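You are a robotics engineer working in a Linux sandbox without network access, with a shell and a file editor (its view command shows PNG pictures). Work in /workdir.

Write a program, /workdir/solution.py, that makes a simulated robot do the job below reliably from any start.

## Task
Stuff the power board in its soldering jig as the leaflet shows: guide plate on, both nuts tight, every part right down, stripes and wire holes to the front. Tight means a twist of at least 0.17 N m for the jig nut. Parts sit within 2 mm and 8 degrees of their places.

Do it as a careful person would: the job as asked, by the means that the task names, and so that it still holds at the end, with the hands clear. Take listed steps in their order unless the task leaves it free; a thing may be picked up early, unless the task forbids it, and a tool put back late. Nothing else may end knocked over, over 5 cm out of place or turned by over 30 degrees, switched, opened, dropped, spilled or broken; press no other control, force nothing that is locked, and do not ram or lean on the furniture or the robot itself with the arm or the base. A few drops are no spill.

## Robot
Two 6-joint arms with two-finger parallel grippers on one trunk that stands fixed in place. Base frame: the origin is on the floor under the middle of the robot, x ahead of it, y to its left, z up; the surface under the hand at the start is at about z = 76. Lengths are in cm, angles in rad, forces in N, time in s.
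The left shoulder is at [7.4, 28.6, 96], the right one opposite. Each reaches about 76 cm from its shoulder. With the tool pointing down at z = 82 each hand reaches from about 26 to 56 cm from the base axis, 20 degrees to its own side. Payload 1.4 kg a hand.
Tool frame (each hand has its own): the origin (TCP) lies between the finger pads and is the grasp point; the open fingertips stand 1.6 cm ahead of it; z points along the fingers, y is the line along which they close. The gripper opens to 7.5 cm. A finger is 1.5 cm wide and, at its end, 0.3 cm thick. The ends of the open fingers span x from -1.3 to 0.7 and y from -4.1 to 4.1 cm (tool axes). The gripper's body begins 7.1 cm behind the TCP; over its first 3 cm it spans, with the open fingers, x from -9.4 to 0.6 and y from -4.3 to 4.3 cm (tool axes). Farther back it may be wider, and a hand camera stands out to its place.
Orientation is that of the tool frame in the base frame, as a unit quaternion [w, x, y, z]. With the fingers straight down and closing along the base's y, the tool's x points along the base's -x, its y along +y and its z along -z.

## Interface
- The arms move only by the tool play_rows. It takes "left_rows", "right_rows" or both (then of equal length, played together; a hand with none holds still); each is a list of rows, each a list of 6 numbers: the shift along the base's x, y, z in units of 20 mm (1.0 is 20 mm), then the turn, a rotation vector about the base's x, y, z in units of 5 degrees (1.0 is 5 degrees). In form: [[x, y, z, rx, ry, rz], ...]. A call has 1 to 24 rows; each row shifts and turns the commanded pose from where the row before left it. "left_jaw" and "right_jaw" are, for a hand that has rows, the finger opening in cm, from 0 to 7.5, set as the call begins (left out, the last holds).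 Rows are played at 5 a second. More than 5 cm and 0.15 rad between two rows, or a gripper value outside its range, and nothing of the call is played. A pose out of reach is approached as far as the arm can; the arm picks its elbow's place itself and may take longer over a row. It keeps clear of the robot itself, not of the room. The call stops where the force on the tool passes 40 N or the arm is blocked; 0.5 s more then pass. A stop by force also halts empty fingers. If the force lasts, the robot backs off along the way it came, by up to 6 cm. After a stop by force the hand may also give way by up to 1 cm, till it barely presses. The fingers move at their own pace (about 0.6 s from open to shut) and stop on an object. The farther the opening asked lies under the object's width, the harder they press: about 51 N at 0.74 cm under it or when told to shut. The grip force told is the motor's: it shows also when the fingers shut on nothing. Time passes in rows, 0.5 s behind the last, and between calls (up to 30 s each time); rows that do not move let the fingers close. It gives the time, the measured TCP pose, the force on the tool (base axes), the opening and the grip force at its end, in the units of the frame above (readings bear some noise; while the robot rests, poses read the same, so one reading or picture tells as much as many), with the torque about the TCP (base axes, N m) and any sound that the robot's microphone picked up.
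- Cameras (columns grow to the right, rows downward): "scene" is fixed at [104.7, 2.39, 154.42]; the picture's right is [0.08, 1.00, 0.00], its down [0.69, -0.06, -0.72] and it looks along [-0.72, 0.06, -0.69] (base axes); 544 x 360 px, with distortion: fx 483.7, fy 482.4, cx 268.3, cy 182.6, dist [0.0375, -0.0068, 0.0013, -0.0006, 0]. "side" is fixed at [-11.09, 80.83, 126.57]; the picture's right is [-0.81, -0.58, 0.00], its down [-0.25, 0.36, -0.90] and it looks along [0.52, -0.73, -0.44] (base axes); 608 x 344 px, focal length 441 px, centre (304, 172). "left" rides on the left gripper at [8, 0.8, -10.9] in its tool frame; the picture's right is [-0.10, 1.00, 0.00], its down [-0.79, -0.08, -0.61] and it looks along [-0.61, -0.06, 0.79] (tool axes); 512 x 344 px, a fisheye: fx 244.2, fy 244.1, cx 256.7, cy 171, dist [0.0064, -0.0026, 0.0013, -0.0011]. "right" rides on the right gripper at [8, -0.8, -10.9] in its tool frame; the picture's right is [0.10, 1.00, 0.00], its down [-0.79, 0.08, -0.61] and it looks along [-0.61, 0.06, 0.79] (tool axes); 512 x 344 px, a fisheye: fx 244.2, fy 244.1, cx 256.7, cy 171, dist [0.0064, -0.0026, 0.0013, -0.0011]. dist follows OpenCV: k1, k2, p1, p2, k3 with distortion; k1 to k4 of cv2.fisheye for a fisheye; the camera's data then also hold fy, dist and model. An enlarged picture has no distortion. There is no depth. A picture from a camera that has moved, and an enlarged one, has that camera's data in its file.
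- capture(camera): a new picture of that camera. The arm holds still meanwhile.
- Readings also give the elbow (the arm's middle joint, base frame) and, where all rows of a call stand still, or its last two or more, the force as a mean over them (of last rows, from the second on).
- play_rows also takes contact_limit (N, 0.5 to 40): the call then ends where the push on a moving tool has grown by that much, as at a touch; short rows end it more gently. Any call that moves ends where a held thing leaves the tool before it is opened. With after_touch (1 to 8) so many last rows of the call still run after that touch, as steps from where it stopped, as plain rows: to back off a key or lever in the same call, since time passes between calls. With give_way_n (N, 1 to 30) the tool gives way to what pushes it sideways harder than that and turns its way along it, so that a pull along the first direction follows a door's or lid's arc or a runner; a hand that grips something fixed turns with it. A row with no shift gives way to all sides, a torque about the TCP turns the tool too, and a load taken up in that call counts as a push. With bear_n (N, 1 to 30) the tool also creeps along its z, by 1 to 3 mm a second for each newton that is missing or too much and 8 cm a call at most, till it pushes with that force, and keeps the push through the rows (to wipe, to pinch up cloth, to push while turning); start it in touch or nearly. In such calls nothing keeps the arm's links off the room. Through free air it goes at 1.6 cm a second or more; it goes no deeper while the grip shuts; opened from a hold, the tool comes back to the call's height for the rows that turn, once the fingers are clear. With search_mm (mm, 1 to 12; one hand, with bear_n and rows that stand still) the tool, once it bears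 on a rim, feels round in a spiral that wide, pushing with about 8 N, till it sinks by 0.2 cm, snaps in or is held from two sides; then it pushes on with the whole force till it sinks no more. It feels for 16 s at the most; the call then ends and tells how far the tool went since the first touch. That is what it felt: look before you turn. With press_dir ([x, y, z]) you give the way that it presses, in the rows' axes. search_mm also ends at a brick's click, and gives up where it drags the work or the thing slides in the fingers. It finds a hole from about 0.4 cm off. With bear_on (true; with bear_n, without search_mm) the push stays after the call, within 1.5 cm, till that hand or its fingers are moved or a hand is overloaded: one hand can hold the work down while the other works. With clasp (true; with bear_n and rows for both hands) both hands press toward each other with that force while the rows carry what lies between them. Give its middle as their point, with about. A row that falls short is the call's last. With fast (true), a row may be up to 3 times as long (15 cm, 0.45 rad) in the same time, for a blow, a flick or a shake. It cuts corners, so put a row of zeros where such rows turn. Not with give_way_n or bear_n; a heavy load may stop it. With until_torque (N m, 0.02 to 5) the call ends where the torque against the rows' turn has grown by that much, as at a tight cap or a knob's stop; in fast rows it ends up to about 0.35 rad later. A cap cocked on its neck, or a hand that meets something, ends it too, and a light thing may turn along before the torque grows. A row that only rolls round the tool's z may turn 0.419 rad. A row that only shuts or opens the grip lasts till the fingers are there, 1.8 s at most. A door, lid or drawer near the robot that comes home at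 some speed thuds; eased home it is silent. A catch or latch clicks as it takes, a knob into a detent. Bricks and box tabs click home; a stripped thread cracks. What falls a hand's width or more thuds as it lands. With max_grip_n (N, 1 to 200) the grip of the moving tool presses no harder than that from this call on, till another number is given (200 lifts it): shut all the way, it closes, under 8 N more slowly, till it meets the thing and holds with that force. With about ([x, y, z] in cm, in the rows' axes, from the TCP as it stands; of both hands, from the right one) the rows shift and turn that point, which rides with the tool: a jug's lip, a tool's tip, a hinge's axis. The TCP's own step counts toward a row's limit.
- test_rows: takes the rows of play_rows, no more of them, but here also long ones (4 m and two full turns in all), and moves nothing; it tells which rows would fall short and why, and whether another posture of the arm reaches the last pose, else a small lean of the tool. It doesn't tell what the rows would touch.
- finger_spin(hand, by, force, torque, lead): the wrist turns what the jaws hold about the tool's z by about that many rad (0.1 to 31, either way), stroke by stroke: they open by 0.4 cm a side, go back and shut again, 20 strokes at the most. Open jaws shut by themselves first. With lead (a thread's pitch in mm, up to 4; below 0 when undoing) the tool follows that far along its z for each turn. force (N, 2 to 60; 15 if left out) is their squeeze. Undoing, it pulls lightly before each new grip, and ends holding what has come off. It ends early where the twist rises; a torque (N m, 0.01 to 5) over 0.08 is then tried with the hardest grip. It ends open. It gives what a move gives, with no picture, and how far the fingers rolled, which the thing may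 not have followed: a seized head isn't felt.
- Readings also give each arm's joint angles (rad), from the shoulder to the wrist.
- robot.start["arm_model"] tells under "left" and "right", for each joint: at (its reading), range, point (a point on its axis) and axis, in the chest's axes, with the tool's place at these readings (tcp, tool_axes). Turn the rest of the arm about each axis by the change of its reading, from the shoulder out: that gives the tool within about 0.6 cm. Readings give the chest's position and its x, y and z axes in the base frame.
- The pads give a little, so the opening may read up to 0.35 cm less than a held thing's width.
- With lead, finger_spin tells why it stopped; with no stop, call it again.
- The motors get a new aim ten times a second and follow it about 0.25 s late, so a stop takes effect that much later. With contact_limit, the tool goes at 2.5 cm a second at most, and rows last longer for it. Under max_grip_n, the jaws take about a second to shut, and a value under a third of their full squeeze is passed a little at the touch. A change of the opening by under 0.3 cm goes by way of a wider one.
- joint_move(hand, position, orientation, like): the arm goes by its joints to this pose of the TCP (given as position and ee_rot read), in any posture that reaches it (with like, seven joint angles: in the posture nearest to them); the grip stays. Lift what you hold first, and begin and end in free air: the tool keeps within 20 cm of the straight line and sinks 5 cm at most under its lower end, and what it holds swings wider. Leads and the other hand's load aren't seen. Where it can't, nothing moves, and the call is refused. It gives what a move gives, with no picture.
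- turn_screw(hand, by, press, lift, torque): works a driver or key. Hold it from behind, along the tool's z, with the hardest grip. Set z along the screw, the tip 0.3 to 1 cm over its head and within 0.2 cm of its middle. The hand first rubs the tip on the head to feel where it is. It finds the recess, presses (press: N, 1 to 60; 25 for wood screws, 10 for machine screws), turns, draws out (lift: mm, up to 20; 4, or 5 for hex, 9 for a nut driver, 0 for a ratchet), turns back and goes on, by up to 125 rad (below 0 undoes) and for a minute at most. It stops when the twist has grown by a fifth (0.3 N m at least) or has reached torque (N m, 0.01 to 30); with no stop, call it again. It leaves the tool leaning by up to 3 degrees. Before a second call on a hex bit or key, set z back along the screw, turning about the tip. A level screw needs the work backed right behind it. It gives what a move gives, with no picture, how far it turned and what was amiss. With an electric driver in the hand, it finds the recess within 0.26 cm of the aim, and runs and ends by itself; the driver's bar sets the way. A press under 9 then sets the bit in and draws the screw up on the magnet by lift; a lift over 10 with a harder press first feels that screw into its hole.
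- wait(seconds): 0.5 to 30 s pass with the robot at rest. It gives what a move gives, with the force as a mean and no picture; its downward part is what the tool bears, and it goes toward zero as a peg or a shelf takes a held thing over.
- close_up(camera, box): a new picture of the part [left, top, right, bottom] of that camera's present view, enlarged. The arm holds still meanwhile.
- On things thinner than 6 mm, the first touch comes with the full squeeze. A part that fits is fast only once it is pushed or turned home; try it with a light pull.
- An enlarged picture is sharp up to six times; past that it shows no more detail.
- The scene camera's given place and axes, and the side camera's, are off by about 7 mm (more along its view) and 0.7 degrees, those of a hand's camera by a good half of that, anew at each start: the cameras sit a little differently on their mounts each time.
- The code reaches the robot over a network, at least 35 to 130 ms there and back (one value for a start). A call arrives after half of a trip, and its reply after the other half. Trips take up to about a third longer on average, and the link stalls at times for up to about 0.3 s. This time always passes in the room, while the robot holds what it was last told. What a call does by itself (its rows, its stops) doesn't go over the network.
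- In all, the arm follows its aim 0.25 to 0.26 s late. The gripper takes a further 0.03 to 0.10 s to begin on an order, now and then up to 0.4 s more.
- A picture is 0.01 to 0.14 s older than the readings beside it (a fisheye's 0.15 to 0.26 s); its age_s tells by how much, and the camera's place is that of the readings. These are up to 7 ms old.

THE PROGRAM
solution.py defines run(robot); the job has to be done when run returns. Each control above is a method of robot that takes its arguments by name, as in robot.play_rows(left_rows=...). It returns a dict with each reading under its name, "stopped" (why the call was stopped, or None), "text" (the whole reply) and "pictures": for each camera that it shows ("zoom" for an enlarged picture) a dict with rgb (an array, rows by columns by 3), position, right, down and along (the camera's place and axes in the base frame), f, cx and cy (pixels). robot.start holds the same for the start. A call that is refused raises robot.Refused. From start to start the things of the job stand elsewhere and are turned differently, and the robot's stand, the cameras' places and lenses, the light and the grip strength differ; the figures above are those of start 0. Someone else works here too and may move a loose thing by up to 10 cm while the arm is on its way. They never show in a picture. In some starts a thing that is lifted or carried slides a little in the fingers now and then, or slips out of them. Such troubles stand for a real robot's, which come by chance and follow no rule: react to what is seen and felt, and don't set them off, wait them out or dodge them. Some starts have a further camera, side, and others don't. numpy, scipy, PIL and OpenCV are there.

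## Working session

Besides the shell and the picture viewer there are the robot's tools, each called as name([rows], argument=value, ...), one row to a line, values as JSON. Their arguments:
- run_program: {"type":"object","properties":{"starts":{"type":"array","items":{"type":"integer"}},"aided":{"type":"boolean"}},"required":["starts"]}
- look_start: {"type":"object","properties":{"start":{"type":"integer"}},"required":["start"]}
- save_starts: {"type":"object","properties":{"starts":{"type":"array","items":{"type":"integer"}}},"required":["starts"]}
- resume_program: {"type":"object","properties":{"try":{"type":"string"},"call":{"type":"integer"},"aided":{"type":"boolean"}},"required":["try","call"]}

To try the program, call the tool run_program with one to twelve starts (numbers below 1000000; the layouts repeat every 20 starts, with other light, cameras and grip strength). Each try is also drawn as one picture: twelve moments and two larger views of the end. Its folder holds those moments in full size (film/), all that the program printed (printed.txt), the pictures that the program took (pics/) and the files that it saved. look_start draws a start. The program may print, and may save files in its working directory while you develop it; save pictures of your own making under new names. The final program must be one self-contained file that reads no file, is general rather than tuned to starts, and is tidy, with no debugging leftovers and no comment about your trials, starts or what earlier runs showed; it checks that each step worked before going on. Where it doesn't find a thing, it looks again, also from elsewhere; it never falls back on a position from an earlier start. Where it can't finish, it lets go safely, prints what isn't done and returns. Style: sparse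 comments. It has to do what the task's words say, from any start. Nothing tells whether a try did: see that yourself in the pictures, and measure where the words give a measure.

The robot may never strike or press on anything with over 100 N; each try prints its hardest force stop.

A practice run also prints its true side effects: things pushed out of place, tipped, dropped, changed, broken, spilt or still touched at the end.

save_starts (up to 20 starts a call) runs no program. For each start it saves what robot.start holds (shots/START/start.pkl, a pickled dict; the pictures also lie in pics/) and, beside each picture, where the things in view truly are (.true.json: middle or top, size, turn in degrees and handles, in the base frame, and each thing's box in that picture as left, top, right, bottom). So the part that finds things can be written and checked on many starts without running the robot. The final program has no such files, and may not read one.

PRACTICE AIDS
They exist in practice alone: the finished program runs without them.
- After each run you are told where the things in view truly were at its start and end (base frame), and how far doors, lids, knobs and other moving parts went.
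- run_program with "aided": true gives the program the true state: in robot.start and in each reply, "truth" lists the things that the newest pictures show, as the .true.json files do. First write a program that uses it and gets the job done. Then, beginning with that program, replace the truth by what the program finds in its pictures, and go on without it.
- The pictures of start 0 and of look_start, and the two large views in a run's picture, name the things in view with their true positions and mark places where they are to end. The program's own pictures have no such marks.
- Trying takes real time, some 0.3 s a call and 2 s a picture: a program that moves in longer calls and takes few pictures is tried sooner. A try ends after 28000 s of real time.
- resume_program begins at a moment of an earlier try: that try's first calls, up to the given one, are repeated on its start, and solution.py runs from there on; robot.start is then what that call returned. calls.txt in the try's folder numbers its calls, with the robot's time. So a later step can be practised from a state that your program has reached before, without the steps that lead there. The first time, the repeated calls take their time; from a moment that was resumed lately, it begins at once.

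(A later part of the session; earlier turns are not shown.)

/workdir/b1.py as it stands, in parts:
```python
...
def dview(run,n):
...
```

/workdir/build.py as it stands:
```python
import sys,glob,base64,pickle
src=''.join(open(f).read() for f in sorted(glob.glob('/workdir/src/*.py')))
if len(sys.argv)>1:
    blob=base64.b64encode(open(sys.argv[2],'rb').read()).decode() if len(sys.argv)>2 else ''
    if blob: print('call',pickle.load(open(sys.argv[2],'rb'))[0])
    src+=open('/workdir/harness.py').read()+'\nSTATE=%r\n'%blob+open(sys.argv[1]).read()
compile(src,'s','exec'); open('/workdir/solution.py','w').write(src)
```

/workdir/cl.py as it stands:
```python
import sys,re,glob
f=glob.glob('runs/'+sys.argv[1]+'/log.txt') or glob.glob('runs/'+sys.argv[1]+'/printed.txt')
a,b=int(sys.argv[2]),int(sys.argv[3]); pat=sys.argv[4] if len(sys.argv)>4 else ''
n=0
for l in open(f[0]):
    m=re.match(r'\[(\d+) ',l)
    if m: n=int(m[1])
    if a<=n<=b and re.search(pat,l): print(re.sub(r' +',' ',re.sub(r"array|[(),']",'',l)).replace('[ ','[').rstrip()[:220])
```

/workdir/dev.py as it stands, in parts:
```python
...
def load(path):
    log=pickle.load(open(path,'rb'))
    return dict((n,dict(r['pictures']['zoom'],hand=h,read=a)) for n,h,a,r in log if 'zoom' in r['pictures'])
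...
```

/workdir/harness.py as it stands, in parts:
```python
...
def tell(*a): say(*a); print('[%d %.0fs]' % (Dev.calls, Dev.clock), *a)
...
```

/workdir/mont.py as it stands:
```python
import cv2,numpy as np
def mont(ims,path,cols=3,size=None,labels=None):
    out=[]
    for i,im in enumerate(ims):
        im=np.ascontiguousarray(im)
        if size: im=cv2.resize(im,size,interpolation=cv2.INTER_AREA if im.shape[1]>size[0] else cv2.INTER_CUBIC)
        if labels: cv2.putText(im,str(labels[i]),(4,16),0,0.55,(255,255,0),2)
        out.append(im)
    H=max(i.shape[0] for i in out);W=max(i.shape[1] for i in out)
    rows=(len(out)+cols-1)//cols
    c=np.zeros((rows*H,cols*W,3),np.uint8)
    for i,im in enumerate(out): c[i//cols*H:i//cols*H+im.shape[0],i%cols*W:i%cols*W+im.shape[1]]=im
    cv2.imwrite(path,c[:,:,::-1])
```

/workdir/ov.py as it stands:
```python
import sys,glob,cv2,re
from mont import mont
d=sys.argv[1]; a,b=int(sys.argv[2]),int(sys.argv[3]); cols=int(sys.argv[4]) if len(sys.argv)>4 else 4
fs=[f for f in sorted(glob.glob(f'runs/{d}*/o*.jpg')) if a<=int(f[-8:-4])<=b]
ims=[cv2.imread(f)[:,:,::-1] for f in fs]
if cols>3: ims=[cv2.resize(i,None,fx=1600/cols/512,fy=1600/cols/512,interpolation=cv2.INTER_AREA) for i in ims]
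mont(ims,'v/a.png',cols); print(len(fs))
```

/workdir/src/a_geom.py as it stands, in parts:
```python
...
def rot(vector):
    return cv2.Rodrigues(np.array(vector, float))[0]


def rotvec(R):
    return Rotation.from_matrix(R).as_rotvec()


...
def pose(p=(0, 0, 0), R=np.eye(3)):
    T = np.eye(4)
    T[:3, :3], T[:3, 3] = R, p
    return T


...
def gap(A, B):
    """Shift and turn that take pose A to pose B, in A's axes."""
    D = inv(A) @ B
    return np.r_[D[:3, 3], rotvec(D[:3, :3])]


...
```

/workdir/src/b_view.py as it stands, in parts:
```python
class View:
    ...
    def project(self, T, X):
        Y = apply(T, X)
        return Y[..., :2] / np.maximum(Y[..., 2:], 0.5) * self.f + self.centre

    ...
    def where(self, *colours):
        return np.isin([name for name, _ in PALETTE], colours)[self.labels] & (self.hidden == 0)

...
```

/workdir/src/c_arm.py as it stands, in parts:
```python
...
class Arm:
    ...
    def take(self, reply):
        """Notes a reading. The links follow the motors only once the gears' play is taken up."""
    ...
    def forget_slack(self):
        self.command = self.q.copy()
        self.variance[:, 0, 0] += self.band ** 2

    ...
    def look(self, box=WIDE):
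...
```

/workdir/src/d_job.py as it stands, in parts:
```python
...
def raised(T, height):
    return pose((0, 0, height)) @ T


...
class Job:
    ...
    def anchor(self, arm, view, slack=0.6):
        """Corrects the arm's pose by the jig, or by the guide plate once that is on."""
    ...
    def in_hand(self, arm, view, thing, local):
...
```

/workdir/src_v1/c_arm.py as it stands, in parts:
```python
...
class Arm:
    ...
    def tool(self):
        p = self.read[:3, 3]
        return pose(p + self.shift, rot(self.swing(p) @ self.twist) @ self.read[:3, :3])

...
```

```bash
cd /workdir && for s in 1 3 4 6; do echo == $s; python cl.py 017_start$s 60 200 'over|down|turned|pulled|nut|local|plate|CHECK'; done
```

```text
== 1
[65 86s] plate [-0.07 0.02 0.93 0.15 -0.17 0.22]
[66 90s] plate [-0.09 -0. 0.23 0.21 -0.19 0.22]
[67 90s] plate off [-0.07 -0.02 0.16 0.08 -0.12 0.17]
[71 94s] plate [0.01 -0.09 -0.13 0. 0. 0.16]
[80 107s] CHECKPOINT plate wall 255
[85 116s] nut [-3.99 -10.61 -1.46]
[87 118s] nut [-3.99 -10.56 -1.55]
[93 126s] local [-0.27 -0.07 0.97 122.39 -122.23 -10.67] [-0.43 -0.01 0.91 122.41 -122.25 -10.63]
[106 139s] over [0.03 -0.04 2.63 -0.17 0.57 0.52] [0.02 -0.06 0.06]
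[107 143s] down [0.02 0.08 2.14 -0.11 0.29 -0.04] [-0.07 -0.12 0.03]
[108 149s] turned [-0.11 -0. 2.04 -0.23 -0.44 -119.29] [-0.23 -0.09 0.08]
[109 150s] pulled [-0.09 0.03 2.04 -0.13 -0.39 -119.8 ] [0.01 -0.14 0.03]
[110 152s] CHECKPOINT nuton wall 448
== 3
[60 73s] CHECKPOINT board wall 158
[94 115s] plate [-0.1 -0.16 0.31 -0.38 0.32 -0.02]
[95 115s] plate off [-0.07 -0.06 0.34 -0.29 0.24 -0. ]
[101 123s] plate [-0.01 -0.06 0.53 0.24 -0.16 0.03]
[102 127s] plate [-0.04 -0.1 0.24 0.13 -0.11 0.03]
[103 127s] plate off [-0. -0.05 0.19 0.18 -0.03 0.04]
[107 131s] plate [-0.02 -0.12 -0.13 0. 0. 0.05]
[116 144s] CHECKPOINT plate wall 413
[121 153s] nut [-4.02 -10.77 -1.28]
[123 154s] nut [-4.01 -10.82 -1.24]
[127 160s] local [-0.1 0.03 1.1 122.46 -121.87 -10.57] [-0.13 0. 1.06 122.46 -121.87 -10.55]
[138 171s] over [-0.01 0.04 2.91 -0.22 0.51 0.07] [-0.14 -0.01 -0.03]
[139 176s] down [-0.12 -0.13 2.34 -0.16 0.2 0.24] [0.03 -0.09 0.05]
[140 182s] turned [-0.06 -0.19 2.12 -0.51 -0.72 -119.04] [-0.14 -0.15 0.06]
[141 183s] pulled [-0.01 -0.02 2.23 -0.23 -0.46 -119.33] [-0.01 -0.1 0.04]
[142 185s] CHECKPOINT nuton wall 534
== 4
[75 97s] plate [-0.01 0.03 1.06 0.21 -0.03 0.05]
[76 101s] plate [-0.03 0.02 0.23 0.31 -0.08 -0.06]
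[77 101s] plate off [0. -0. 0.15 0.17 -0.05 -0.12]
[81 106s] plate [0.03 -0.12 -0.13 0. 0. -0.12]
[90 119s] CHECKPOINT plate wall 293
[95 128s] nut [-3.98 -10.57 -1.51]
[97 130s] nut [-4.02 -10.56 -1.54]
[102 136s] local [-0.16 0.09 0.9 121.6 -121.94 -11.23] [-0.23 -0.01 0.83 121.62 -121.95 -11.2 ]
[112 146s] over [0.02 -0.01 2.68 -0.08 0.38 -0.62] [0.02 0.09 0.06]
[113 151s] down [0.04 0.25 2.55 0.63 0.2 -0.4 ] [-0.08 -0.02 0.06]
[114 157s] turned [0.11 -0.13 1.97 -0.81 -1.45 -124.06] [-0.07 -0.08 0.12]
[115 158s] pulled [0.13 -0.1 1.97 -0.7 -1.41 -124.56] [-0.07 -0.17 0.1]
[116 160s] CHECKPOINT nuton wall 436
== 6
[66 85s] plate [-0.05 -0.05 0.43 -0.35 0.23 0.09]
[67 85s] plate off [-0.05 -0.05 0.4 -0.4 0.23 0.09]
[89 107s] plate [-0.04 -0.1 0.46 -0.27 0.16 0.05]
[90 107s] plate off [-0.02 -0.06 0.46 -0.16 0.09 0.04]
[95 113s] plate [-0.03 -0.06 0.56 -0.06 0.11 0.05]
[96 117s] plate [-0.04 -0.06 0.13 0.04 0.06 0.05]
[97 117s] plate off [0.01 -0.04 0.12 0.15 -0. 0.01]
[101 121s] plate [0.03 -0.07 -0.09 0. 0. -0.07]
[110 134s] CHECKPOINT plate wall 376
[115 143s] nut [-4.01 -10.41 -1.69]
[117 145s] nut [-4.03 -10.43 -1.67]
[122 151s] local [-0.19 0.01 0.95 122.08 -122.09 -10.75] [-0.23 0. 0.86 122.1 -122.12 -10.72]
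[131 159s] over [0.03 -0. 2.8 -0.22 0.59 -0.36] [-0.04 -0.06 0.06]
[132 164s] down [-0. 0.31 2.72 0.5 0.35 -0.2 ] [-0.03 -0.12 0.03]
[133 170s] turned [-0.04 0.18 1.99 -0.29 -1.55 -124.05] [0.12 0.04 0.1]
[134 171s] pulled [0.1 0.18 1.98 -0.21 -1.51 -124.62] [0.05 0.09 0.02]
[135 172s] CHECKPOINT nuton wall 490
```

```bash
cd /workdir && python ov.py 017_start2 36 76 4; ls runs/017_start2 runs/017_start2/film; cat runs/017_start2/printed.txt | tail -30
```

```text
9
runs/017_start2:
calls.txt
cp_board.pkl
cp_survey.pkl
d0002.pkl
d0005.pkl
d0007.pkl
d0009.pkl
d0011.pkl
d0013.pkl
d0015.pkl
d0017.pkl
d0019.pkl
d0021.pkl
d0024.pkl
d0026.pkl
d0032.pkl
d0034.pkl
d0037.pkl
d0039.pkl
d0044.pkl
d0046.pkl
d0051.pkl
d0053.pkl
d0060.pkl
d0066.pkl
d0074.pkl
film
film.png
log.txt
moves.pkl
o0002.jpg
o0005.jpg
o0007.jpg
o0009.jpg
o0011.jpg
o0013.jpg
o0015.jpg
o0017.jpg
o0019.jpg
o0021.jpg
o0024.jpg
o0026.jpg
o0032.jpg
o0034.jpg
o0037.jpg
o0039.jpg
o0044.jpg
o0046.jpg
o0051.jpg
o0053.jpg
o0060.jpg
o0066.jpg
o0074.jpg
pics
printed.txt
solution.py

runs/017_start2/film:
00_0s.png
01_13s.png
02_19s.png
03_32s.png
04_38s.png
05_49s.png
06_56s.png
07_69s.png
08_75s.png
09_100s.png
10_121s.png
11_146s.png
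[39 48s] board off [-0.01  0.05  0.07 -0.18 -0.23  0.19]
[74 146s] plate off [-0.06 -0.16  1.54 11.29  0.93 -2.19]
Traceback (most recent call last):
  File "solution.py", line 1146, in run
    script(job)
    ~~~~~~^^^^^
  File "solution.py", line 1157, in script
    job.fit_plate()
    ~~~~~~~~~~~~~^^
  File "solution.py", line 937, in fit_plate
    local = self.line_up(arm, Plate, local, raised(home, 2.1), (0.06, 0.06, 0.15, 0.4, 0.8, 0.25))
  File "solution.py", line 896, in line_up
    arm.go(goal, step=max(0.5, 0.5 * height))
    ~~~~~~^^^^^^^^^^^^^^^^^^^^^^^^^^^^^^^^^^^
  File "solution.py", line 1114, in g
    n = Dev.calls; r = f(s, *a, **k); say(name, fmt(s, a, k, r, Dev.calls - n)); return r
                       ~^^^^^^^^^^^^
  File "solution.py", line 620, in go
    return self.follow(self.route(goals, step), **options)
                       ~~~~~~~~~~^^^^^^^^^^^^^
  File "solution.py", line 603, in route
    raise Trouble("a pose is out of the %s arm's reach" % self.side)
<run_path>.Trouble: a pose is out of the left arm's reach
[74 146s] END wall 662
```

View /workdir/v/a.png

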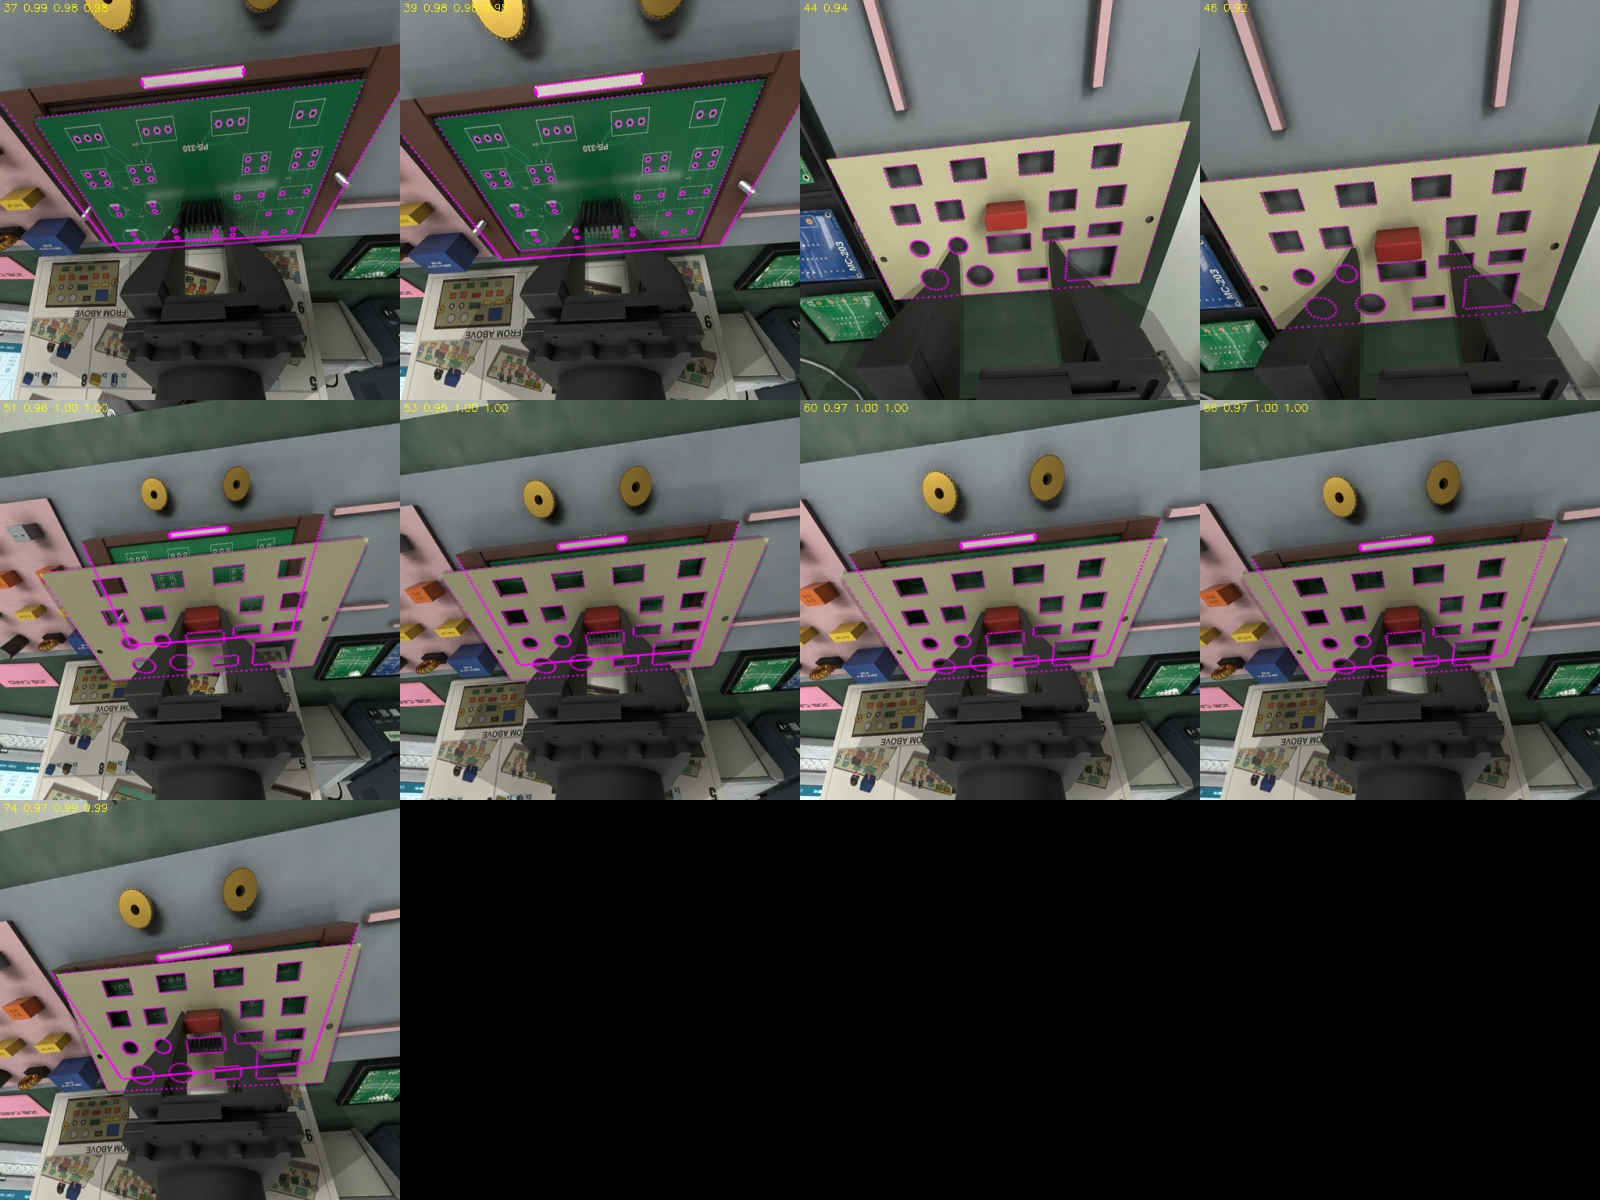

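```bash
cd /workdir && python - <<'E'
import json,glob
f=sorted(glob.glob('shots/2/pics/*scene*.true.json') or glob.glob('shots/2/*/*.true.json'))[0]
d=json.load(open(f))
print(type(d))
for t in (d if isinstance(d,list) else d.get('things',d)): print(json.dumps(t)[:260])
E
cat b1.py | head -30; cat dev.py | head -60
```

```text
<class 'dict'>
{"name": "bare power board", "centre": [45.2, 30.5, 79.0], "size": [20.0, 13.0, 2.8], "yaw": 0.0, "tilt": 0, "foot_top_z": [77.6, 80.4], "box": [281, 221, 371, 319]}
{"name": "guide plate", "centre": [45.2, 45.5, 78.9], "size": [24.4, 13.4, 2.6], "yaw": 0.0, "tilt": 0, "foot_top_z": [77.6, 80.2], "box": [345, 237, 443, 365]}
{"name": "transformer", "centre": [52.4, -8.4, 78.8], "size": [4.2, 3.5, 3.6], "yaw": -90.0, "tilt": 0, "foot_top_z": [77.0, 80.6], "box": [144, 207, 171, 233]}
{"name": "ring choke", "centre": [52.4, -15.2, 78.9], "size": [2.8, 1.6, 3.8], "yaw": -90.0, "tilt": 0, "foot_top_z": [77.0, 80.8], "box": [128, 204, 142, 218]}
{"name": "large capacitor", "centre": [52.4, -21.6, 79.0], "size": [2.5, 2.5, 4.0], "yaw": -90.0, "tilt": 0, "foot_top_z": [77.0, 81.0], "box": [104, 191, 119, 208]}
{"name": "large capacitor", "centre": [52.4, -27.6, 79.0], "size": [2.5, 2.5, 4.0], "yaw": -90.0, "tilt": 0, "foot_top_z": [77.0, 81.0], "box": [84, 182, 99, 199]}
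{"name": "small capacitor", "centre": [47.2, -21.6, 78.5], "size": [1.6, 1.6, 3.0], "yaw": -90.0, "tilt": 0, "foot_top_z": [77.0, 80.0], "box": [121, 180, 130, 192]}
{"name": "small capacitor", "centre": [47.2, -27.6, 78.5], "size": [1.6, 1.6, 3.0], "yaw": -90.0, "tilt": 0, "foot_top_z": [77.0, 80.0], "box": [102, 172, 111, 184]}
{"name": "film capacitor", "centre": [47.0, -8.4, 78.3], "size": [2.6, 1.2, 2.7], "yaw": -90.0, "tilt": 0, "foot_top_z": [77.0, 79.7], "box": [165, 198, 178, 211]}
{"name": "film capacitor", "centre": [47.0, -14.8, 78.3], "size": [2.6, 1.2, 2.7], "yaw": -90.0, "tilt": 0, "foot_top_z": [77.0, 79.7], "box": [143, 189, 156, 201]}
{"name": "relay", "centre": [42.2, -8.4, 78.3], "size": [2.0, 1.6, 2.6], "yaw": -90.0, "tilt": 0, "foot_top_z": [77.0, 79.6], "box": [177, 185, 189, 197]}
{"name": "relay", "centre": [42.2, -14.8, 78.3], "size": [2.0, 1.6, 2.6], "yaw": -90.0, "tilt": 0, "foot_top_z": [77.0, 79.6], "box": [156, 176, 168, 188]}
{"name": "relay", "centre": [42.2, -21.6, 78.3], "size": [2.0, 1.6, 2.6], "yaw": -90.0, "tilt": 0, "foot_top_z": [77.0, 79.6], "box": [133, 167, 145, 179]}
{"name": "relay", "centre": [42.2, -27.6, 78.3], "size": [2.0, 1.6, 2.6], "yaw": -90.0, "tilt": 0, "foot_top_z": [77.0, 79.6], "box": [114, 160, 125, 171]}
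{"name": "three-way terminal", "centre": [37.6, -14.8, 78.3], "size": [2.4, 1.4, 2.6], "yaw": -90.0, "tilt": 0, "foot_top_z": [77.0, 79.6], "box": [166, 165, 178, 176]}
{"name": "three-way terminal", "centre": [37.6, -21.6, 78.3], "size": [2.4, 1.4, 2.6], "yaw": -90.0, "tilt": 0, "foot_top_z": [77.0, 79.6], "box": [144, 156, 156, 167]}
exec(open('dev.py').read())
def dview(run,n):
    d=pickle.load(open(glob.glob(f'runs/{run}*/d{n:04d}.pkl')[0],'rb'))
    v=View(dict(rgb=cv2.imdecode(d['png'],1),f=d['f'],cx=d['c'][0],cy=d['c'][1])); v.d=d
    v.world=d['eye']@inv(d['tool'])
    for way, hull in itertools.product((-1, 1), FINGER_HULLS):
        v.hide(d['eye'], (np.array(hull) + (0, d['opening'] / 2, 0)) * (1, way, 1))
    v.hide(d['eye'], GRIPPER_BODY)
    if d['grey'] is not None: v.balance(d['grey'])
    return v
import glob,pickle,sys,time
from mont import mont
for f in sorted(glob.glob('/workdir/src/*.py')):
    exec(compile(open(f).read(),f,'exec'))
np.set_printoptions(linewidth=200,suppress=True,precision=3)
from scipy.optimize import least_squares
def camT(p): return pose(p['position'],Rotation.from_matrix(np.c_[p['right'],p['down'],p['along']]).as_matrix())
def qR(q): return Rotation.from_quat([q[1],q[2],q[3],q[0]]).as_matrix()
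def load(path):
    log=pickle.load(open(path,'rb'))
    return dict((n,dict(r['pictures']['zoom'],hand=h,read=a)) for n,h,a,r in log if 'zoom' in r['pictures'])
def draw(v,T,X,scale=1,col=(255,0,255),im=None,r=1):
    if im is None: im=cv2.resize(v.rgb,None,fx=scale,fy=scale,interpolation=cv2.INTER_CUBIC)
    for u in (v.project(T,np.asarray(X)[:,:3])+0.5)*scale-0.5:
        if np.abs(u).max()<5000: cv2.circle(im,(int(u[0]*16),int(u[1]*16)),int(16*r),col,-1,cv2.LINE_AA,4)
    return im
def getview(p,TE,w=7.5):
    v=View(p)
    X=[(0.85,sg*(w/2+y),z) for sg in (-1,1) for y,z in ((0.9,-3.5),(0.9,-4),(1.2,-4),(1.0,-4.5),(1.4,-4.5),(0.7,-3))]
    f=np.median(v.sample(v.project(TE,np.array(X,float))),0)
    for sg in (-1,1):
        for h in FINGER_HULLS: v.hide(TE,(np.array(h)+(0,w/2,0))*(1,sg,1))
    v.hide(TE,GRIPPER_BODY)
    v.balance(f); return v
COL={'grey':(150,150,160),'black':(0,0,0),'bench':(30,70,50),'green':(0,200,80),'khaki':(220,210,140),'brown':(120,60,30),'pink':(255,160,190),'red':(255,0,0),'orange':(255,130,0),'yellow':(255,255,0),'blue':(0,60,255)}
def labim(v):
    im=np.array([COL[n] for n,_ in PALETTE],np.uint8)[v.labels]; im[v.hidden>0]=(v.rgb[v.hidden>0]//2+100); return im
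def data009():
    L={s:load(f'runs/009_start{s}/log.pkl') for s in range(1,9)}
    P,TE,E=pickle.load(open('fing.pkl','rb'))
    for k in TE: TE[k]=TE[k]@pose((0.1,0,-0.07))
    V={}
    for s in L:
        G={h:getview(L[s][n],TE[s,h]).grey for h,n in (('left','surveyL_0'),('right','surveyR_0'))}
        for n,p in L[s].items():
            if n[:2] in('fL','fR'): continue
            h=p['hand'];v=getview(p,TE[s,h]); v.balance(G[h]); v.hand=h; v.eye=TE[s,h]; a=p['read']
            v.tool=pose(a[h+'_position'],qR(a[h+'_ee_rot'])); v.q=np.array(a[h+'_joint angles'])[[0,1,3,4,5,6]]
            v.W=TE[s,h]@inv(v.tool); V[s,n[:-2]]=v
    return V
def fixed_outline(x,y,w,h,z,n,m,sign=0):
    c=corners(x,y,w,h,z); return np.vstack([line(c[i-1],c[i],n if i%2 else m,sign) for i in range(4)])
def wm(T,f,eye): return moved(T,f(apply(inv(T),eye)))
def bundle(V,Ts,model,par,names,reaches,fixpose=False):
    keys=list(Ts)
    for reach in reaches:
        rowsJ=[];rowsr=[];N=len(names)+6*len(keys)
        for j,k in enumerate(keys):
            v=V[k];T=Ts[k];eye=inv(T)[:3,3];m=model(par,eye,k);f,n,seen,good=v.find_edges(T,m,reach)
            r0=((v.project(T,m[:,:3])-f)*n).sum(1); J=np.zeros((len(m),N))
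            for i,a in enumerate(names):
                m2=model(dict(par,**{a:par[a]+1e-5}),eye,k)
                if len(m2)==len(m): J[:,i]=np.clip((((v.project(T,m2[:,:3])-f)*n).sum(1)-r0)/1e-5,-200,200)
            if not fixpose:
              for i in range(6): J[:,len(names)+6*j+i]=(((v.project(T@nudge(np.eye(6)[i]*1e-6),m[:,:3])-f)*n).sum(1)-r0)/1e-6
            rowsJ.append(J[good]);rowsr.append(r0[good])
        J=np.vstack(rowsJ);r=np.concatenate(rowsr);x=np.zeros(N)
        for _ in range(6):
            e=r+J@x;w=1/(1+(e/max(.4,reach/4))**2); x=-np.linalg.solve(J.T@(J*w[:,None])+np.eye(N)*10,J.T@(w*r))
        for i,a in enumerate(names): par[a]=float(par[a]+x[i])
```

View /workdir/runs/017_start2/film.png

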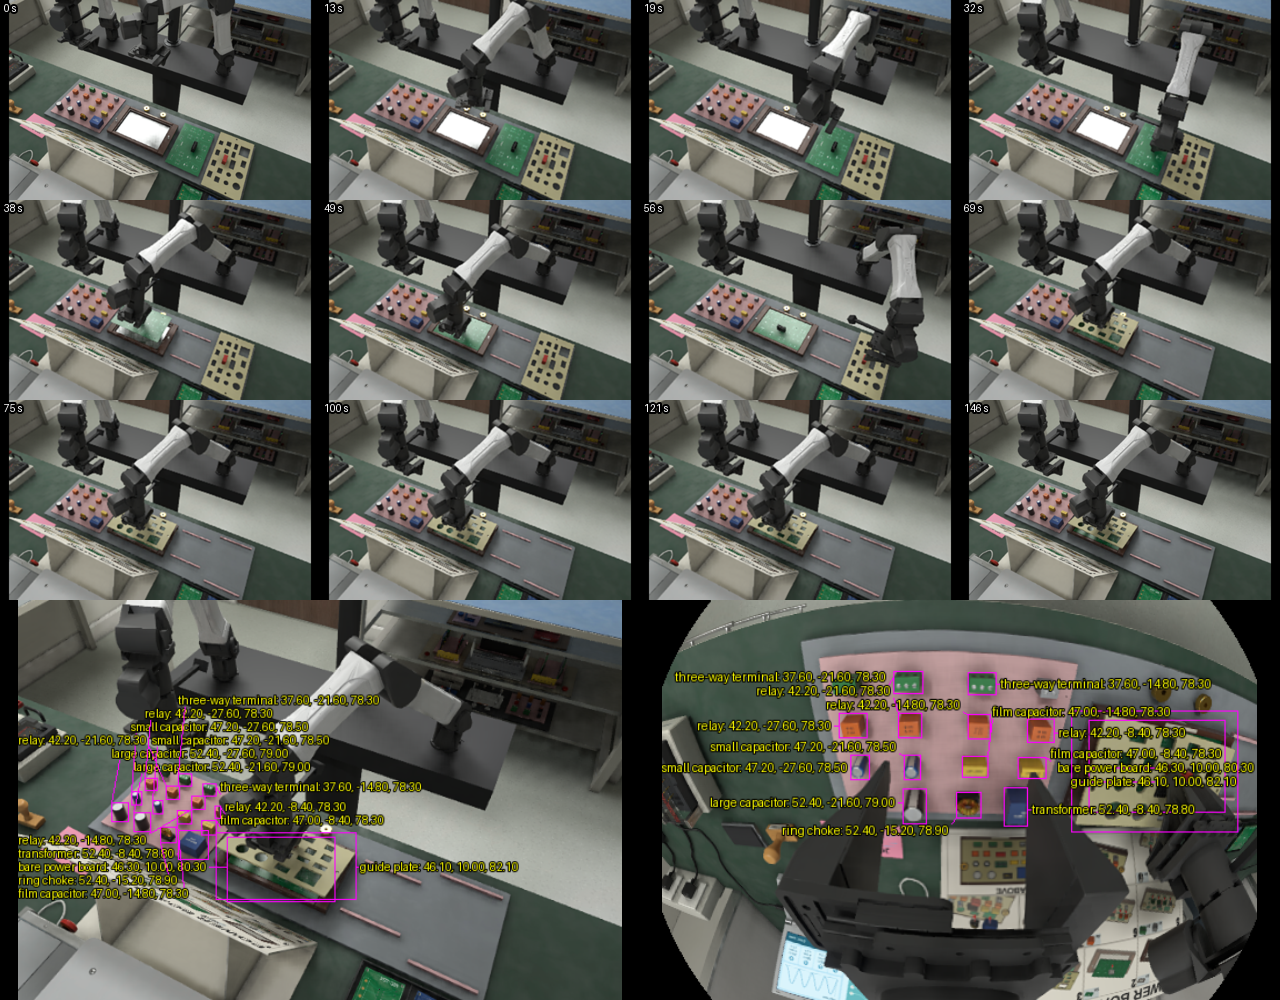

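```bash
cd /workdir && cat > e1.py <<'E'
exec(open('b1.py').read().split('\n\n')[0] if False else ''.join(open('b1.py').readlines()[:10]))
def show(T): return np.r_[T[:3, 3], np.degrees(rotvec(T[:3, :3]))]
E
cat > e2.py <<'E'
exec(open('e1.py').read())
cp=pickle.load(open('runs/017_start2/cp_board.pkl','rb'))[1]
J=cp['where']['Jig']; home=raised(J,0.33)
ims=[]
for n in (51,53,60,66,74):
    v=dview('017_start2',n)
    m=v.d['marks']
    P=m[0][0]; Jg=m[-1][0]
    print(n,show(inv(v.d['eye'])@P), gap(raised(Jg@inv(J)@J,0),P)*[1,1,1,57,57,57], show(inv(Jg)@P))
    u=v.project(P,[(0,1.2,0)])[0].astype(int)
    im=v.rgb[u[1]-50:u[1]+50,u[0]-50:u[0]+50]
    im=cv2.resize(im,None,fx=4,fy=4,interpolation=cv2.INTER_CUBIC)
    ims.append(np.clip((im/255.)**0.5*255,0,255).astype(np.uint8))
mont(ims,'v/a.png',3)
E
python e2.py
```

```text
51 [  -2.019   -0.013    2.328 -126.772  127.424    0.706] [ 0.097  0.201  6.94  -0.157 -0.691  0.328] [ 0.097  0.201  6.94  -0.158 -0.695  0.329]
53 [  -2.016   -0.012    2.325 -126.779  127.44     0.746] [-0.333 -0.089  3.404 -0.408  0.312 -0.102] [-0.333 -0.089  3.404 -0.411  0.313 -0.102]
60 [  -2.038   -0.017    2.304 -126.451  126.998    0.208] [ 0.225  0.226  2.074  0.762  0.055 -0.105] [ 0.225  0.226  2.074  0.765  0.055 -0.106]
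66 [  -2.037   -0.017    2.304 -126.459  126.998    0.187] [ 0.061  0.047  2.33  -0.029  0.067 -0.202] [ 0.061  0.047  2.33  -0.029  0.067 -0.203]
74 [  -2.34     0.038    1.893 -121.354  121.901  -14.232] [-0.042 -0.171  1.909 11.002  1.095 -2.149] [-0.042 -0.171  1.909 11.059  1.101 -2.161]
```

View /workdir/v/a.png

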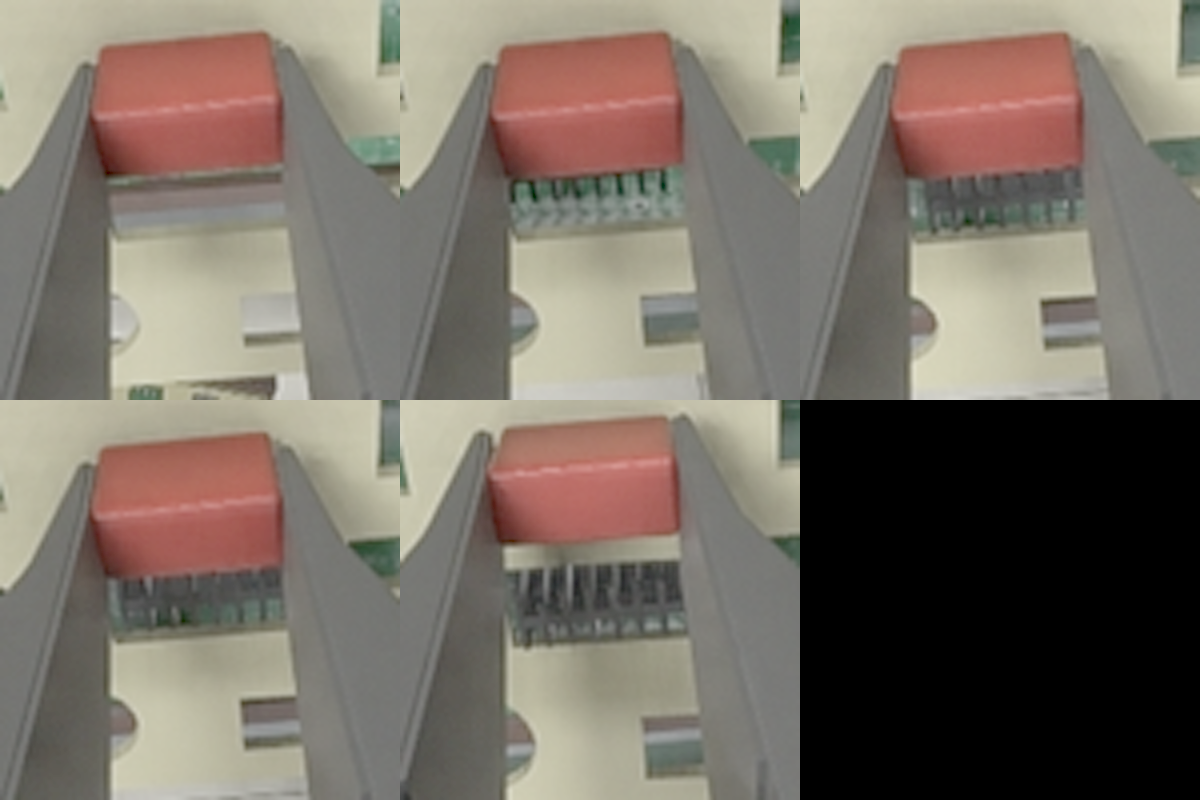

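```bash
cd /workdir && cat > e3.py <<'E'
exec(open('e1.py').read())
run,a,b=sys.argv[1],int(sys.argv[2]),int(sys.argv[3])
for m in pickle.load(open(f'runs/{run}/moves.pkl','rb')):
    if a<=m[0]<=b: print(m[0],m[1][0],m[-1],'F',np.array(m[9][:3]),'T',np.array(m[9][3:6]),'p',m[8][:3,3].round(2),'slack',((m[4][-1]-m[5])*1000).round(0), 'band',(m[6]*1000).round(0))
E
python e3.py 017_start2 49 74; python cl.py 016_start2 40 90 'plate|settle|search' ; ls runs | grep start2
```

```text
49 l follow F [ 1.3 -1.5 -5.6] T [-0.04 -0.09  0.07] p [43.36 44.01 86.89] slack [ -9. -43. -19.  12.  10. -15.] band [ 9. 28. 20. 16. 16. 18.]
50 l follow F [-10.9   5.6  -3.8] T [ 0.03 -0.02  0.07] p [45.06 10.34 88.58] slack [ 12.  23. -10.  15.  -7. -16.] band [ 9. 29. 20. 16. 16. 18.]
52 l follow F [-3.6  2.3  0. ] T [-0.06  0.07  0.08] p [44.83 10.68 85.19] slack [ 13.  36.   5.  -9.  12. -13.] band [ 9. 29. 20. 16. 16. 18.]
54 l follow F [1.6 0.9 4.3] T [ 0.01 -0.09 -0.11] p [44.86 10.68 84.41] slack [ 13.  35.  21. -29. -20.  21.] band [ 9. 29. 19. 15. 16. 18.]
55 l settle F [-4.7  4.9  3.3] T [-0.08 -0.16 -0.07] p [44.87 10.56 84.4 ] slack [ 17.  40.  10. -33. -10.  20.] band [ 9. 29. 19. 16. 16. 18.]
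56 l settle F [-3.   3.9  4.8] T [-0.1  -0.12  0.03] p [44.91 10.54 84.4 ] slack [ 21.  46.   5. -39.  -5.  10.] band [ 9. 29. 19. 16. 16. 18.]
57 l settle F [-6.6  5.1  4.5] T [-0.08 -0.08  0.12] p [44.91 10.54 84.4 ] slack [ 22.  53.   3. -39.  -2.   5.] band [ 9. 29. 19. 16. 16. 18.]
58 l settle F [-7.6  4.7  2.7] T [-0.1  -0.14  0.08] p [45.08 10.16 83.64] slack [ 15.  44.   1. -18.  -1.   2.] band [ 9. 29. 19. 16. 16. 18.]
59 l settle F [ 9.7 -4.6 -2.5] T [ 0.04  0.02 -0.05] p [45.11 10.15 83.66] slack [-12. -38.   2.  29.  -1.   1.] band [ 9. 29. 19. 16. 16. 18.]
61 l follow F [-12.5   5.1  -0.9] T [ 0.02 -0.03  0.14] p [45.14 10.17 83.77] slack [-14.  30. -31.  39. -22. -18.] band [ 9. 29. 19. 16. 16. 18.]
62 l settle F [-0.8  0.1 -4.9] T [ 0.04 -0.05  0.06] p [44.8  10.23 83.84] slack [-18. -35. -13.  31. -21.  -9.] band [ 9. 29. 20. 18. 16. 18.]
63 l settle F [ 3.1 -3.5 -4.1] T [0.05 0.04 0.04] p [44.85 10.35 83.84] slack [-20. -40.  -7.  14.  -9.  -4.] band [ 9. 29. 20. 18. 16. 18.]
64 l settle F [ 7.3 -4.1 -4.4] T [-0.07  0.08  0.03] p [44.89 10.44 83.83] slack [ -7. -45.  -3.   7.  14.  -2.] band [11. 29. 20. 18. 16. 18.]
65 l settle F [ 1.6 -1.6 -5.1] T [ 0.09 -0.03  0.03] p [44.96 10.38 83.98] slack [ -3. -48.   0.   3. -17.  -1.] band [11. 29. 20. 18. 16. 18.]
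67 l follow F [ 7.7 -4.1 10.9] T [ 0.35 -0.2  -0.01] p [45.21 10.21 83.79] slack [ -5.  50.  36. -28. -16.  -1.] band [11. 29. 20. 18. 16. 18.]
69 l follow F [ 5.7 -6.4 16.2] T [ 0.76 -0.3   0.  ] p [45.07 10.32 83.38] slack [ -8.   8.  59. -30.  27. -14.] band [11. 29. 20. 18. 16. 18.]
71 l follow F [ 5.  -8.1 15.4] T [ 1.   -0.23 -0.08] p [44.69 10.51 83.28] slack [ -8.  -1.  68. -51.  32.  17.] band [11. 29. 20. 18. 16. 18.]
73 l follow F [ 8.1 -7.  11.5] T [ 0.99 -0.09 -0.09] p [44.49 10.57 83.05] slack [-8. 27. 10. -4. 34. 23.] band [11. 29. 20. 18. 16. 18.]
[41 46s] settle True 0 [0.02 0.06 -0.08 0.21 -0.17 -0.18]
[56 66s] settle True 1 [0.05 -0.12 0.16 0. -0.25 0.13]
[66 80s] settle True 3 [0.01 0.04 0.08 -0.01 -0.02 0.06]
[70 83s] settle True 2 [0.04 -0. 0.05 0.1 -0.15 -0.16]
[72 85s] plate [-0.09 -0.07 1.41 -0.04 -0.06 0.19]
[73 102s] play_rows {bear_n: 6 search_mm: 4} [the left tool went since the first touch: [-0.07 0.04 -0.69]]
[73 102s] plate [0.11 -0.22 0.64 -1.55 -0.09 0.47]
[75 104s] plate off [0.04 -0.06 0.99 6.57 -1.1 -0.26]
[83 113s] settle False 5 [0.09 0.08 0.19 -0.1 0.12 -0.08]
[88 117s] settle True 3 [0.03 0. 0.05 -0.07 0.2 -0.17]
[90 119s] plate [0. -0.02 1.52 0.21 0.07 0.21]
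009_start2
011_start2
016_start2
017_start2
```

```bash
cd /workdir && python e3.py 017_start1 49 70; python e3.py 017_start6 49 70; cat runs/017_start2/calls.txt | sed -n 60,76p | cut -c1-300
```

```text
50 l follow F [0.3 0.8 2.3] T [ 0.06  0.12 -0.04] p [47.55 43.16 82.83] slack [  5.  23.  16. -16. -16.   9.] band [10. 26. 19. 15. 17. 15.]
52 l follow F [ 0.5 -0.4  2.8] T [0.06 0.11 0.04] p [47.73 43.51 81.16] slack [ -9.  28.  28. -26. -10.  -7.] band [10. 26. 19. 15. 17. 15.]
53 l settle F [-3.  -1.5  2.8] T [-0.08  0.04 -0.07] p [47.96 43.61 81.06] slack [ -5.  33.  12. -13.  19.  12.] band [10. 26. 19. 15. 17. 15.]
54 l settle F [1.5 1.4 1.2] T [-0.1   0.02  0.02] p [47.59 43.55 80.81] slack [-2. 16. 17. -7. 17.  4.] band [10. 26. 19. 15. 17. 14.]
55 l grip F [3.8 0.8 2.7] T [-0.11 -0.01 -0.02] p [47.61 43.56 80.78] slack [-2. 16. 17. -5. 17.  4.] band [10. 26. 19. 15. 17. 14.]
56 l follow F [ 0.2  0.1 -5.3] T [-0.05 -0.08  0.  ] p [47.55 43.67 87.31] slack [ -2. -41. -14.  13.  10.   5.] band [10. 26. 19. 15. 17. 14.]
57 l follow F [-12.1   5.6  -3.4] T [ 0.04 -0.06  0.06] p [45.42  9.94 88.99] slack [13. 13.  8.  1.  1. -7.] band [10. 28. 19. 15. 16. 14.]
59 l follow F [10.4 -4.2 -0.6] T [-0.04  0.12 -0.06] p [45.63  9.69 85.92] slack [ 11. -23.  25.  -3.  33.  23.] band [10. 27. 19. 15. 16. 14.]
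61 l follow F [-1.8  1.6  0. ] T [-0.05  0.15 -0.08] p [45.21  9.96 84.59] slack [ 12.  26.  25. -22.  31.  21.] band [10. 27. 19. 14. 16. 14.]
62 l settle F [ 1.2 -0.2 -1. ] T [-0.06  0.11 -0.09] p [45.31 10.12 84.57] slack [ 6. 13. 11. -9. 28. 20.] band [10. 27. 19. 15. 16. 14.]
63 l settle F [-4.6  2.5 -2.2] T [-0.08  0.04 -0.01] p [45.31 10.11 84.57] slack [11.  7.  5. -5.  9.  6.] band [10. 27. 19. 15. 16. 14.]
65 l follow F [-0.7 -0.7  2.2] T [-0.02  0.11 -0.04] p [45.31 10.12 83.26] slack [12. 41.  8. -2. 20.  4.] band [10. 27. 19. 15. 16. 14.]
66 l follow F [10.7 -7.6 -0.2] T [0.38 0.21 0.01] p [45.28 10.15 82.56] slack [ -7.   6.  19.  11.  22. -16.] band [10. 27. 19. 15. 16. 14.]
68 l follow F [ 5.3 -4.3  0.1] T [ 0.25  0.15 -0.05] p [45.24 10.14 82.41] slack [ -7.   4.  19.  11.  16. -14.] band [10. 27. 19. 15. 16. 14.]
69 l grip F [ 6.1 -4.1 -1.7] T [-0.04 -0.02  0.06] p [44.91 10.47 82.06] slack [ -4.   4.   2.  13.  16. -14.] band [10. 27. 19. 15. 16. 14.]
70 l follow F [-1.2 -0.2 -2.8] T [-0.1  -0.02  0.06] p [45.14 10.4  87.36] slack [ -4. -26.  -8.  14.  16.  -7.] band [10. 27. 19. 15. 16. 14.]
50 l follow F [10.5 -6.3 -0.4] T [-0.03  0.12  0.06] p [45.9  10.74 86.24] slack [  2. -25.  32.  -7.  20.  -4.] band [ 9. 29. 17. 16. 15. 14.]
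52 l follow F [3.3 0.5 4.7] T [-0.15 -0.12 -0.02] p [45.44 10.94 84.92] slack [ 20.  37.  17. -15.  15.  11.] band [ 9. 28. 18. 15. 16. 14.]
53 l settle F [-1.9  3.4  4.6] T [-0.2  -0.17  0.16] p [45.4  10.89 84.85] slack [ 19.  43.   9.  -8.   6. -17.] band [ 9. 28. 18. 15. 16. 14.]
54 l settle F [-5.6  4.  -0.8] T [-0.04 -0.03  0.07] p [45.19 10.51 84.83] slack [ 14.  49.   4.  -4.  -8. -17.] band [ 9. 28. 18. 15. 16. 14.]
55 l settle F [-4.3  1.2  2.9] T [ 0.1  -0.09 -0.02] p [44.99 10.34 84.25] slack [-14.  40.   4.  -2. -14.  -8.] band [ 9. 28. 18. 15. 16. 14.]
56 l settle F [ 6.4 -3.  -2.9] T [ 0.01  0.05 -0.02] p [45.13 10.62 84.26] slack [-13. -35.   2.  -1.  -7.  -4.] band [ 9. 29. 18. 15. 16. 14.]
57 l settle F [10.2 -4.5 -3.1] T [ 0.02  0.08 -0.03] p [45.01 10.43 84.32] slack [  6. -39.  -1.  -0.  -4.  -2.] band [10. 29. 18. 15. 16. 14.]
59 l follow F [-10.    4.   -1.7] T [-0.02 -0.02 -0.03] p [45.03 10.44 84.39] slack [-12.  33. -33.  27.  -3.  -4.] band [10. 29. 18. 15. 16. 14.]
60 l settle F [ 6.5 -3.9 -3. ] T [0.05 0.05 0.06] p [45.05 10.58 84.37] slack [-12. -33. -15.  11.  -2. -16.] band [10. 29. 19. 16. 16. 14.]
61 l settle F [ 2.2 -1.9 -4.7] T [0.01 0.02 0.06] p [45.05 10.58 84.37] slack [ -6. -38.  -8.   5.  -1.  -8.] band [10. 29. 19. 16. 16. 14.]
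62 l settle F [ 7.9 -4.1 -3.6] T [ 0.    0.05 -0.02] p [45.17 10.52 84.75] slack [ -3. -34.  -6.   6.  -0.  -4.] band [10. 29. 19. 16. 16. 14.]
63 l settle F [-4.5  3.3  0.7] T [-0.04  0.08 -0.03] p [45.16 10.52 84.72] slack [-1. 33. -3.  3. -0. -2.] band [10. 29. 19. 16. 16. 14.]
64 l settle F [-0.3  0.4  0.9] T [ 0.    0.11 -0.06] p [45.16 10.52 84.72] slack [-1. 36. -1.  1. -0. -1.] band [10. 29. 19. 16. 16. 14.]
66 l follow F [-5.6  2.6  0.1] T [-0.03  0.09 -0.06] p [45.13 10.58 82.91] slack [-1. 27. 17. -8. 17. -3.] band [10. 29. 19. 16. 16. 14.]
68 l follow F [ 0.9 -0.7 -4.7] T [-0.09  0.05 -0.03] p [45.16 10.6  85.37] slack [ -1. -46.  -6.   8.  11.  -4.] band [10. 29. 19. 16. 16. 14.]
70 l follow F [11.9 -4.8 -1.5] T [ 0.12  0.06 -0.02] p [45.09 10.65 84.84] slack [ -0. -21.  12. -18. -19.  -6.] band [10. 30. 18. 16. 15. 14.]
60 75.7 s close_up
61 77.0 s play_rows
62 78.0 s play_rows
63 78.9 s play_rows
64 79.9 s play_rows
65 80.9 s play_rows
66 81.0 s close_up
67 83.6 s play_rows
68 100.3 s play_rows
69 104.4 s play_rows
70 121.1 s play_rows
71 125.1 s play_rows
72 141.9 s play_rows
73 145.9 s play_rows
74 146.0 s close_up
```

```bash
cd /workdir && cat > x1.py <<'E'
def script(job):
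    arm=job.left
    arm.forget_slack()
    local=pose((-2.037,-0.017,2.304),rot(np.radians([-126.459,126.998,0.187])))
    def pic():
        v=arm.look(); l=job.in_hand(arm,v,Plate,local); job.anchor(arm,v,1.5)
        tell(show(l), gap(raised(job.where[Jig],0.33),arm.tool@l)*[1,1,1,57,57,57], arm.reply['left_ft_force'],arm.reply['left_wrist_torque'])
        arm.look([216,110,296,190])
        r=job.robot.capture(camera='scene')
        tell([ (t['name'],t['centre'],t['tilt'],t['yaw']) for t in r.get('truth',[]) if t['name'] in ('guide plate','bare power board')])
    pic()
    job.robot.close_up(camera='scene',box=[200,200,330,330])
    arm.take(job.robot.wait(seconds=2)); pic()
    for i in range(2):
        arm.take(job.robot.play_rows(left_rows=[[-0.06,0.04,0,0,0,0]]*3)); pic()
E
python build.py x1.py runs/017_start2/cp_board.pkl
```

```text
call 42
```

resume_program(try="runs/017_start2", call=67, aided=true)

```text
start 2: the program ran to its end; ended at 91 s after 16 calls; force stops 0; side effects: power guide is still touched; picture: runs/018_start2/film.png
truly, at the start (base frame, cm): bare power board middle [45.2, 30.5, 79.0], turned 0.0 degrees; guide plate middle [45.2, 45.5, 78.9], turned 0.0 degrees; transformer middle [52.4, -8.4, 78.8], turned -90.0 degrees; ring choke middle [52.4, -15.2, 78.9], turned -90.0 degrees; large capacitor middle [52.4, -21.6, 79.0], turned -90.0 degrees; large capacitor middle [52.4, -27.6, 79.0], turned -90.0 degrees; small capacitor middle [47.2, -21.6, 78.5], turned -90.0 degrees; small capacitor middle [47.2, -27.6, 78.5], turned -90.0 degrees; film capacitor middle [47.0, -8.4, 78.3], turned -90.0 degrees; film capacitor middle [47.0, -14.8, 78.3], turned -90.0 degrees; relay middle [42.2, -8.4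, 78.3], turned -90.0 degrees; relay middle [42.2, -14.8, 78.3], turned -90.0 degrees; relay middle [42.2, -21.6, 78.3], turned -90.0 degrees; relay middle [42.2, -27.6, 78.3], turned -90.0 degrees; three-way terminal middle [37.6, -14.8, 78.3], turned -90.0 degrees; three-way terminal middle [37.6, -21.6, 78.3], turned -90.0 degrees
truly, at the end (base frame, cm): bare power board middle [46.4, 10.0, 80.2], turned -90.0 degrees; guide plate middle [46.6, 9.9, 82.3], turned -90.0 degrees; transformer middle [52.4, -8.4, 78.8], turned -90.0 degrees; ring choke middle [52.4, -15.2, 78.9], turned -90.0 degrees; large capacitor middle [52.4, -21.6, 79.0], turned -90.0 degrees; large capacitor middle [52.4, -27.6, 79.0], turned -90.0 degrees; small capacitor middle [47.2, -21.6, 78.5], turned -90.0 degrees; small capacitor middle [47.2, -27.6, 78.5], turned -90.0 degrees; film capacitor middle [47.0, -8.4, 78.3], turned -90.0 degrees; film capacitor middle [47.0, -14.8, 78.3], turned -90.0 degrees; relay middle [42.2, -8.4, 78.3], turned -90.0 degrees; relay middle [42.2, -14.8, 78.3], turned -90.0 degrees; relay middle [42.2, -21.6, 78.3], turned -90.0 degrees; relay middle [42.2, -27.6, 78.3], turned -90.0 degrees; three-way terminal middle [37.6, -14.8, 78.3], turned -90.0 degrees; three-way terminal middle [37.6, -21.6, 78.3], turned -90.0 degrees
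[43 0s] [  -2.12   -0.      2.3  -126.62  127.54    0.37] [ 0.07  0.23  1.69 -0.04 -0.08 -0.05] [2.9, -1.1, 9.1] [0.2, -0.2, -0.02]
[45 0s] [('bare power board', [46.4, 10.0, 80.2], 0, -90.0), ('guide plate', [46.6, 9.9, 82.3], 0, -90.0)]
[48 86s] [  -2.12   -0.      2.3  -126.64  127.53    0.33] [ 0.09  0.24  1.76  0.04 -0.1  -0.07] [3.4, -1.6, 8.1] [0.23, -0.22, -0.05]
[50 86s] [('bare power board', [46.4, 10.0, 80.2], 0, -90.0), ('guide plate', [46.6, 9.9, 82.3], 0, -90.0)]
[52 88s] [  -2.13    0.      2.29 -126.73  127.44   -0.29] [ 0.09  0.22  1.71  0.77 -0.03 -0.04] [7.6, -2.9, 9.7] [0.45, -0.23, 0.01]
[54 88s] [('bare power board', [46.4, 10.0, 80.2], 0, -90.0), ('guide plate', [46.6, 9.9, 82.3], 1, -90.0)]
[56 90s] [  -2.14    0.01    2.28 -126.8   127.46   -0.8 ] [ 0.09  0.22  1.74  1.44  0.01 -0.06] [8.3, -4.7, 11.3] [0.56, -0.2, -0.01]
[58 90s] [('bare power board', [46.4, 10.0, 80.2], 0, -90.0), ('guide plate', [46.6, 9.9, 82.3], 1, -90.0)]
[58 90s] END wall 185
```

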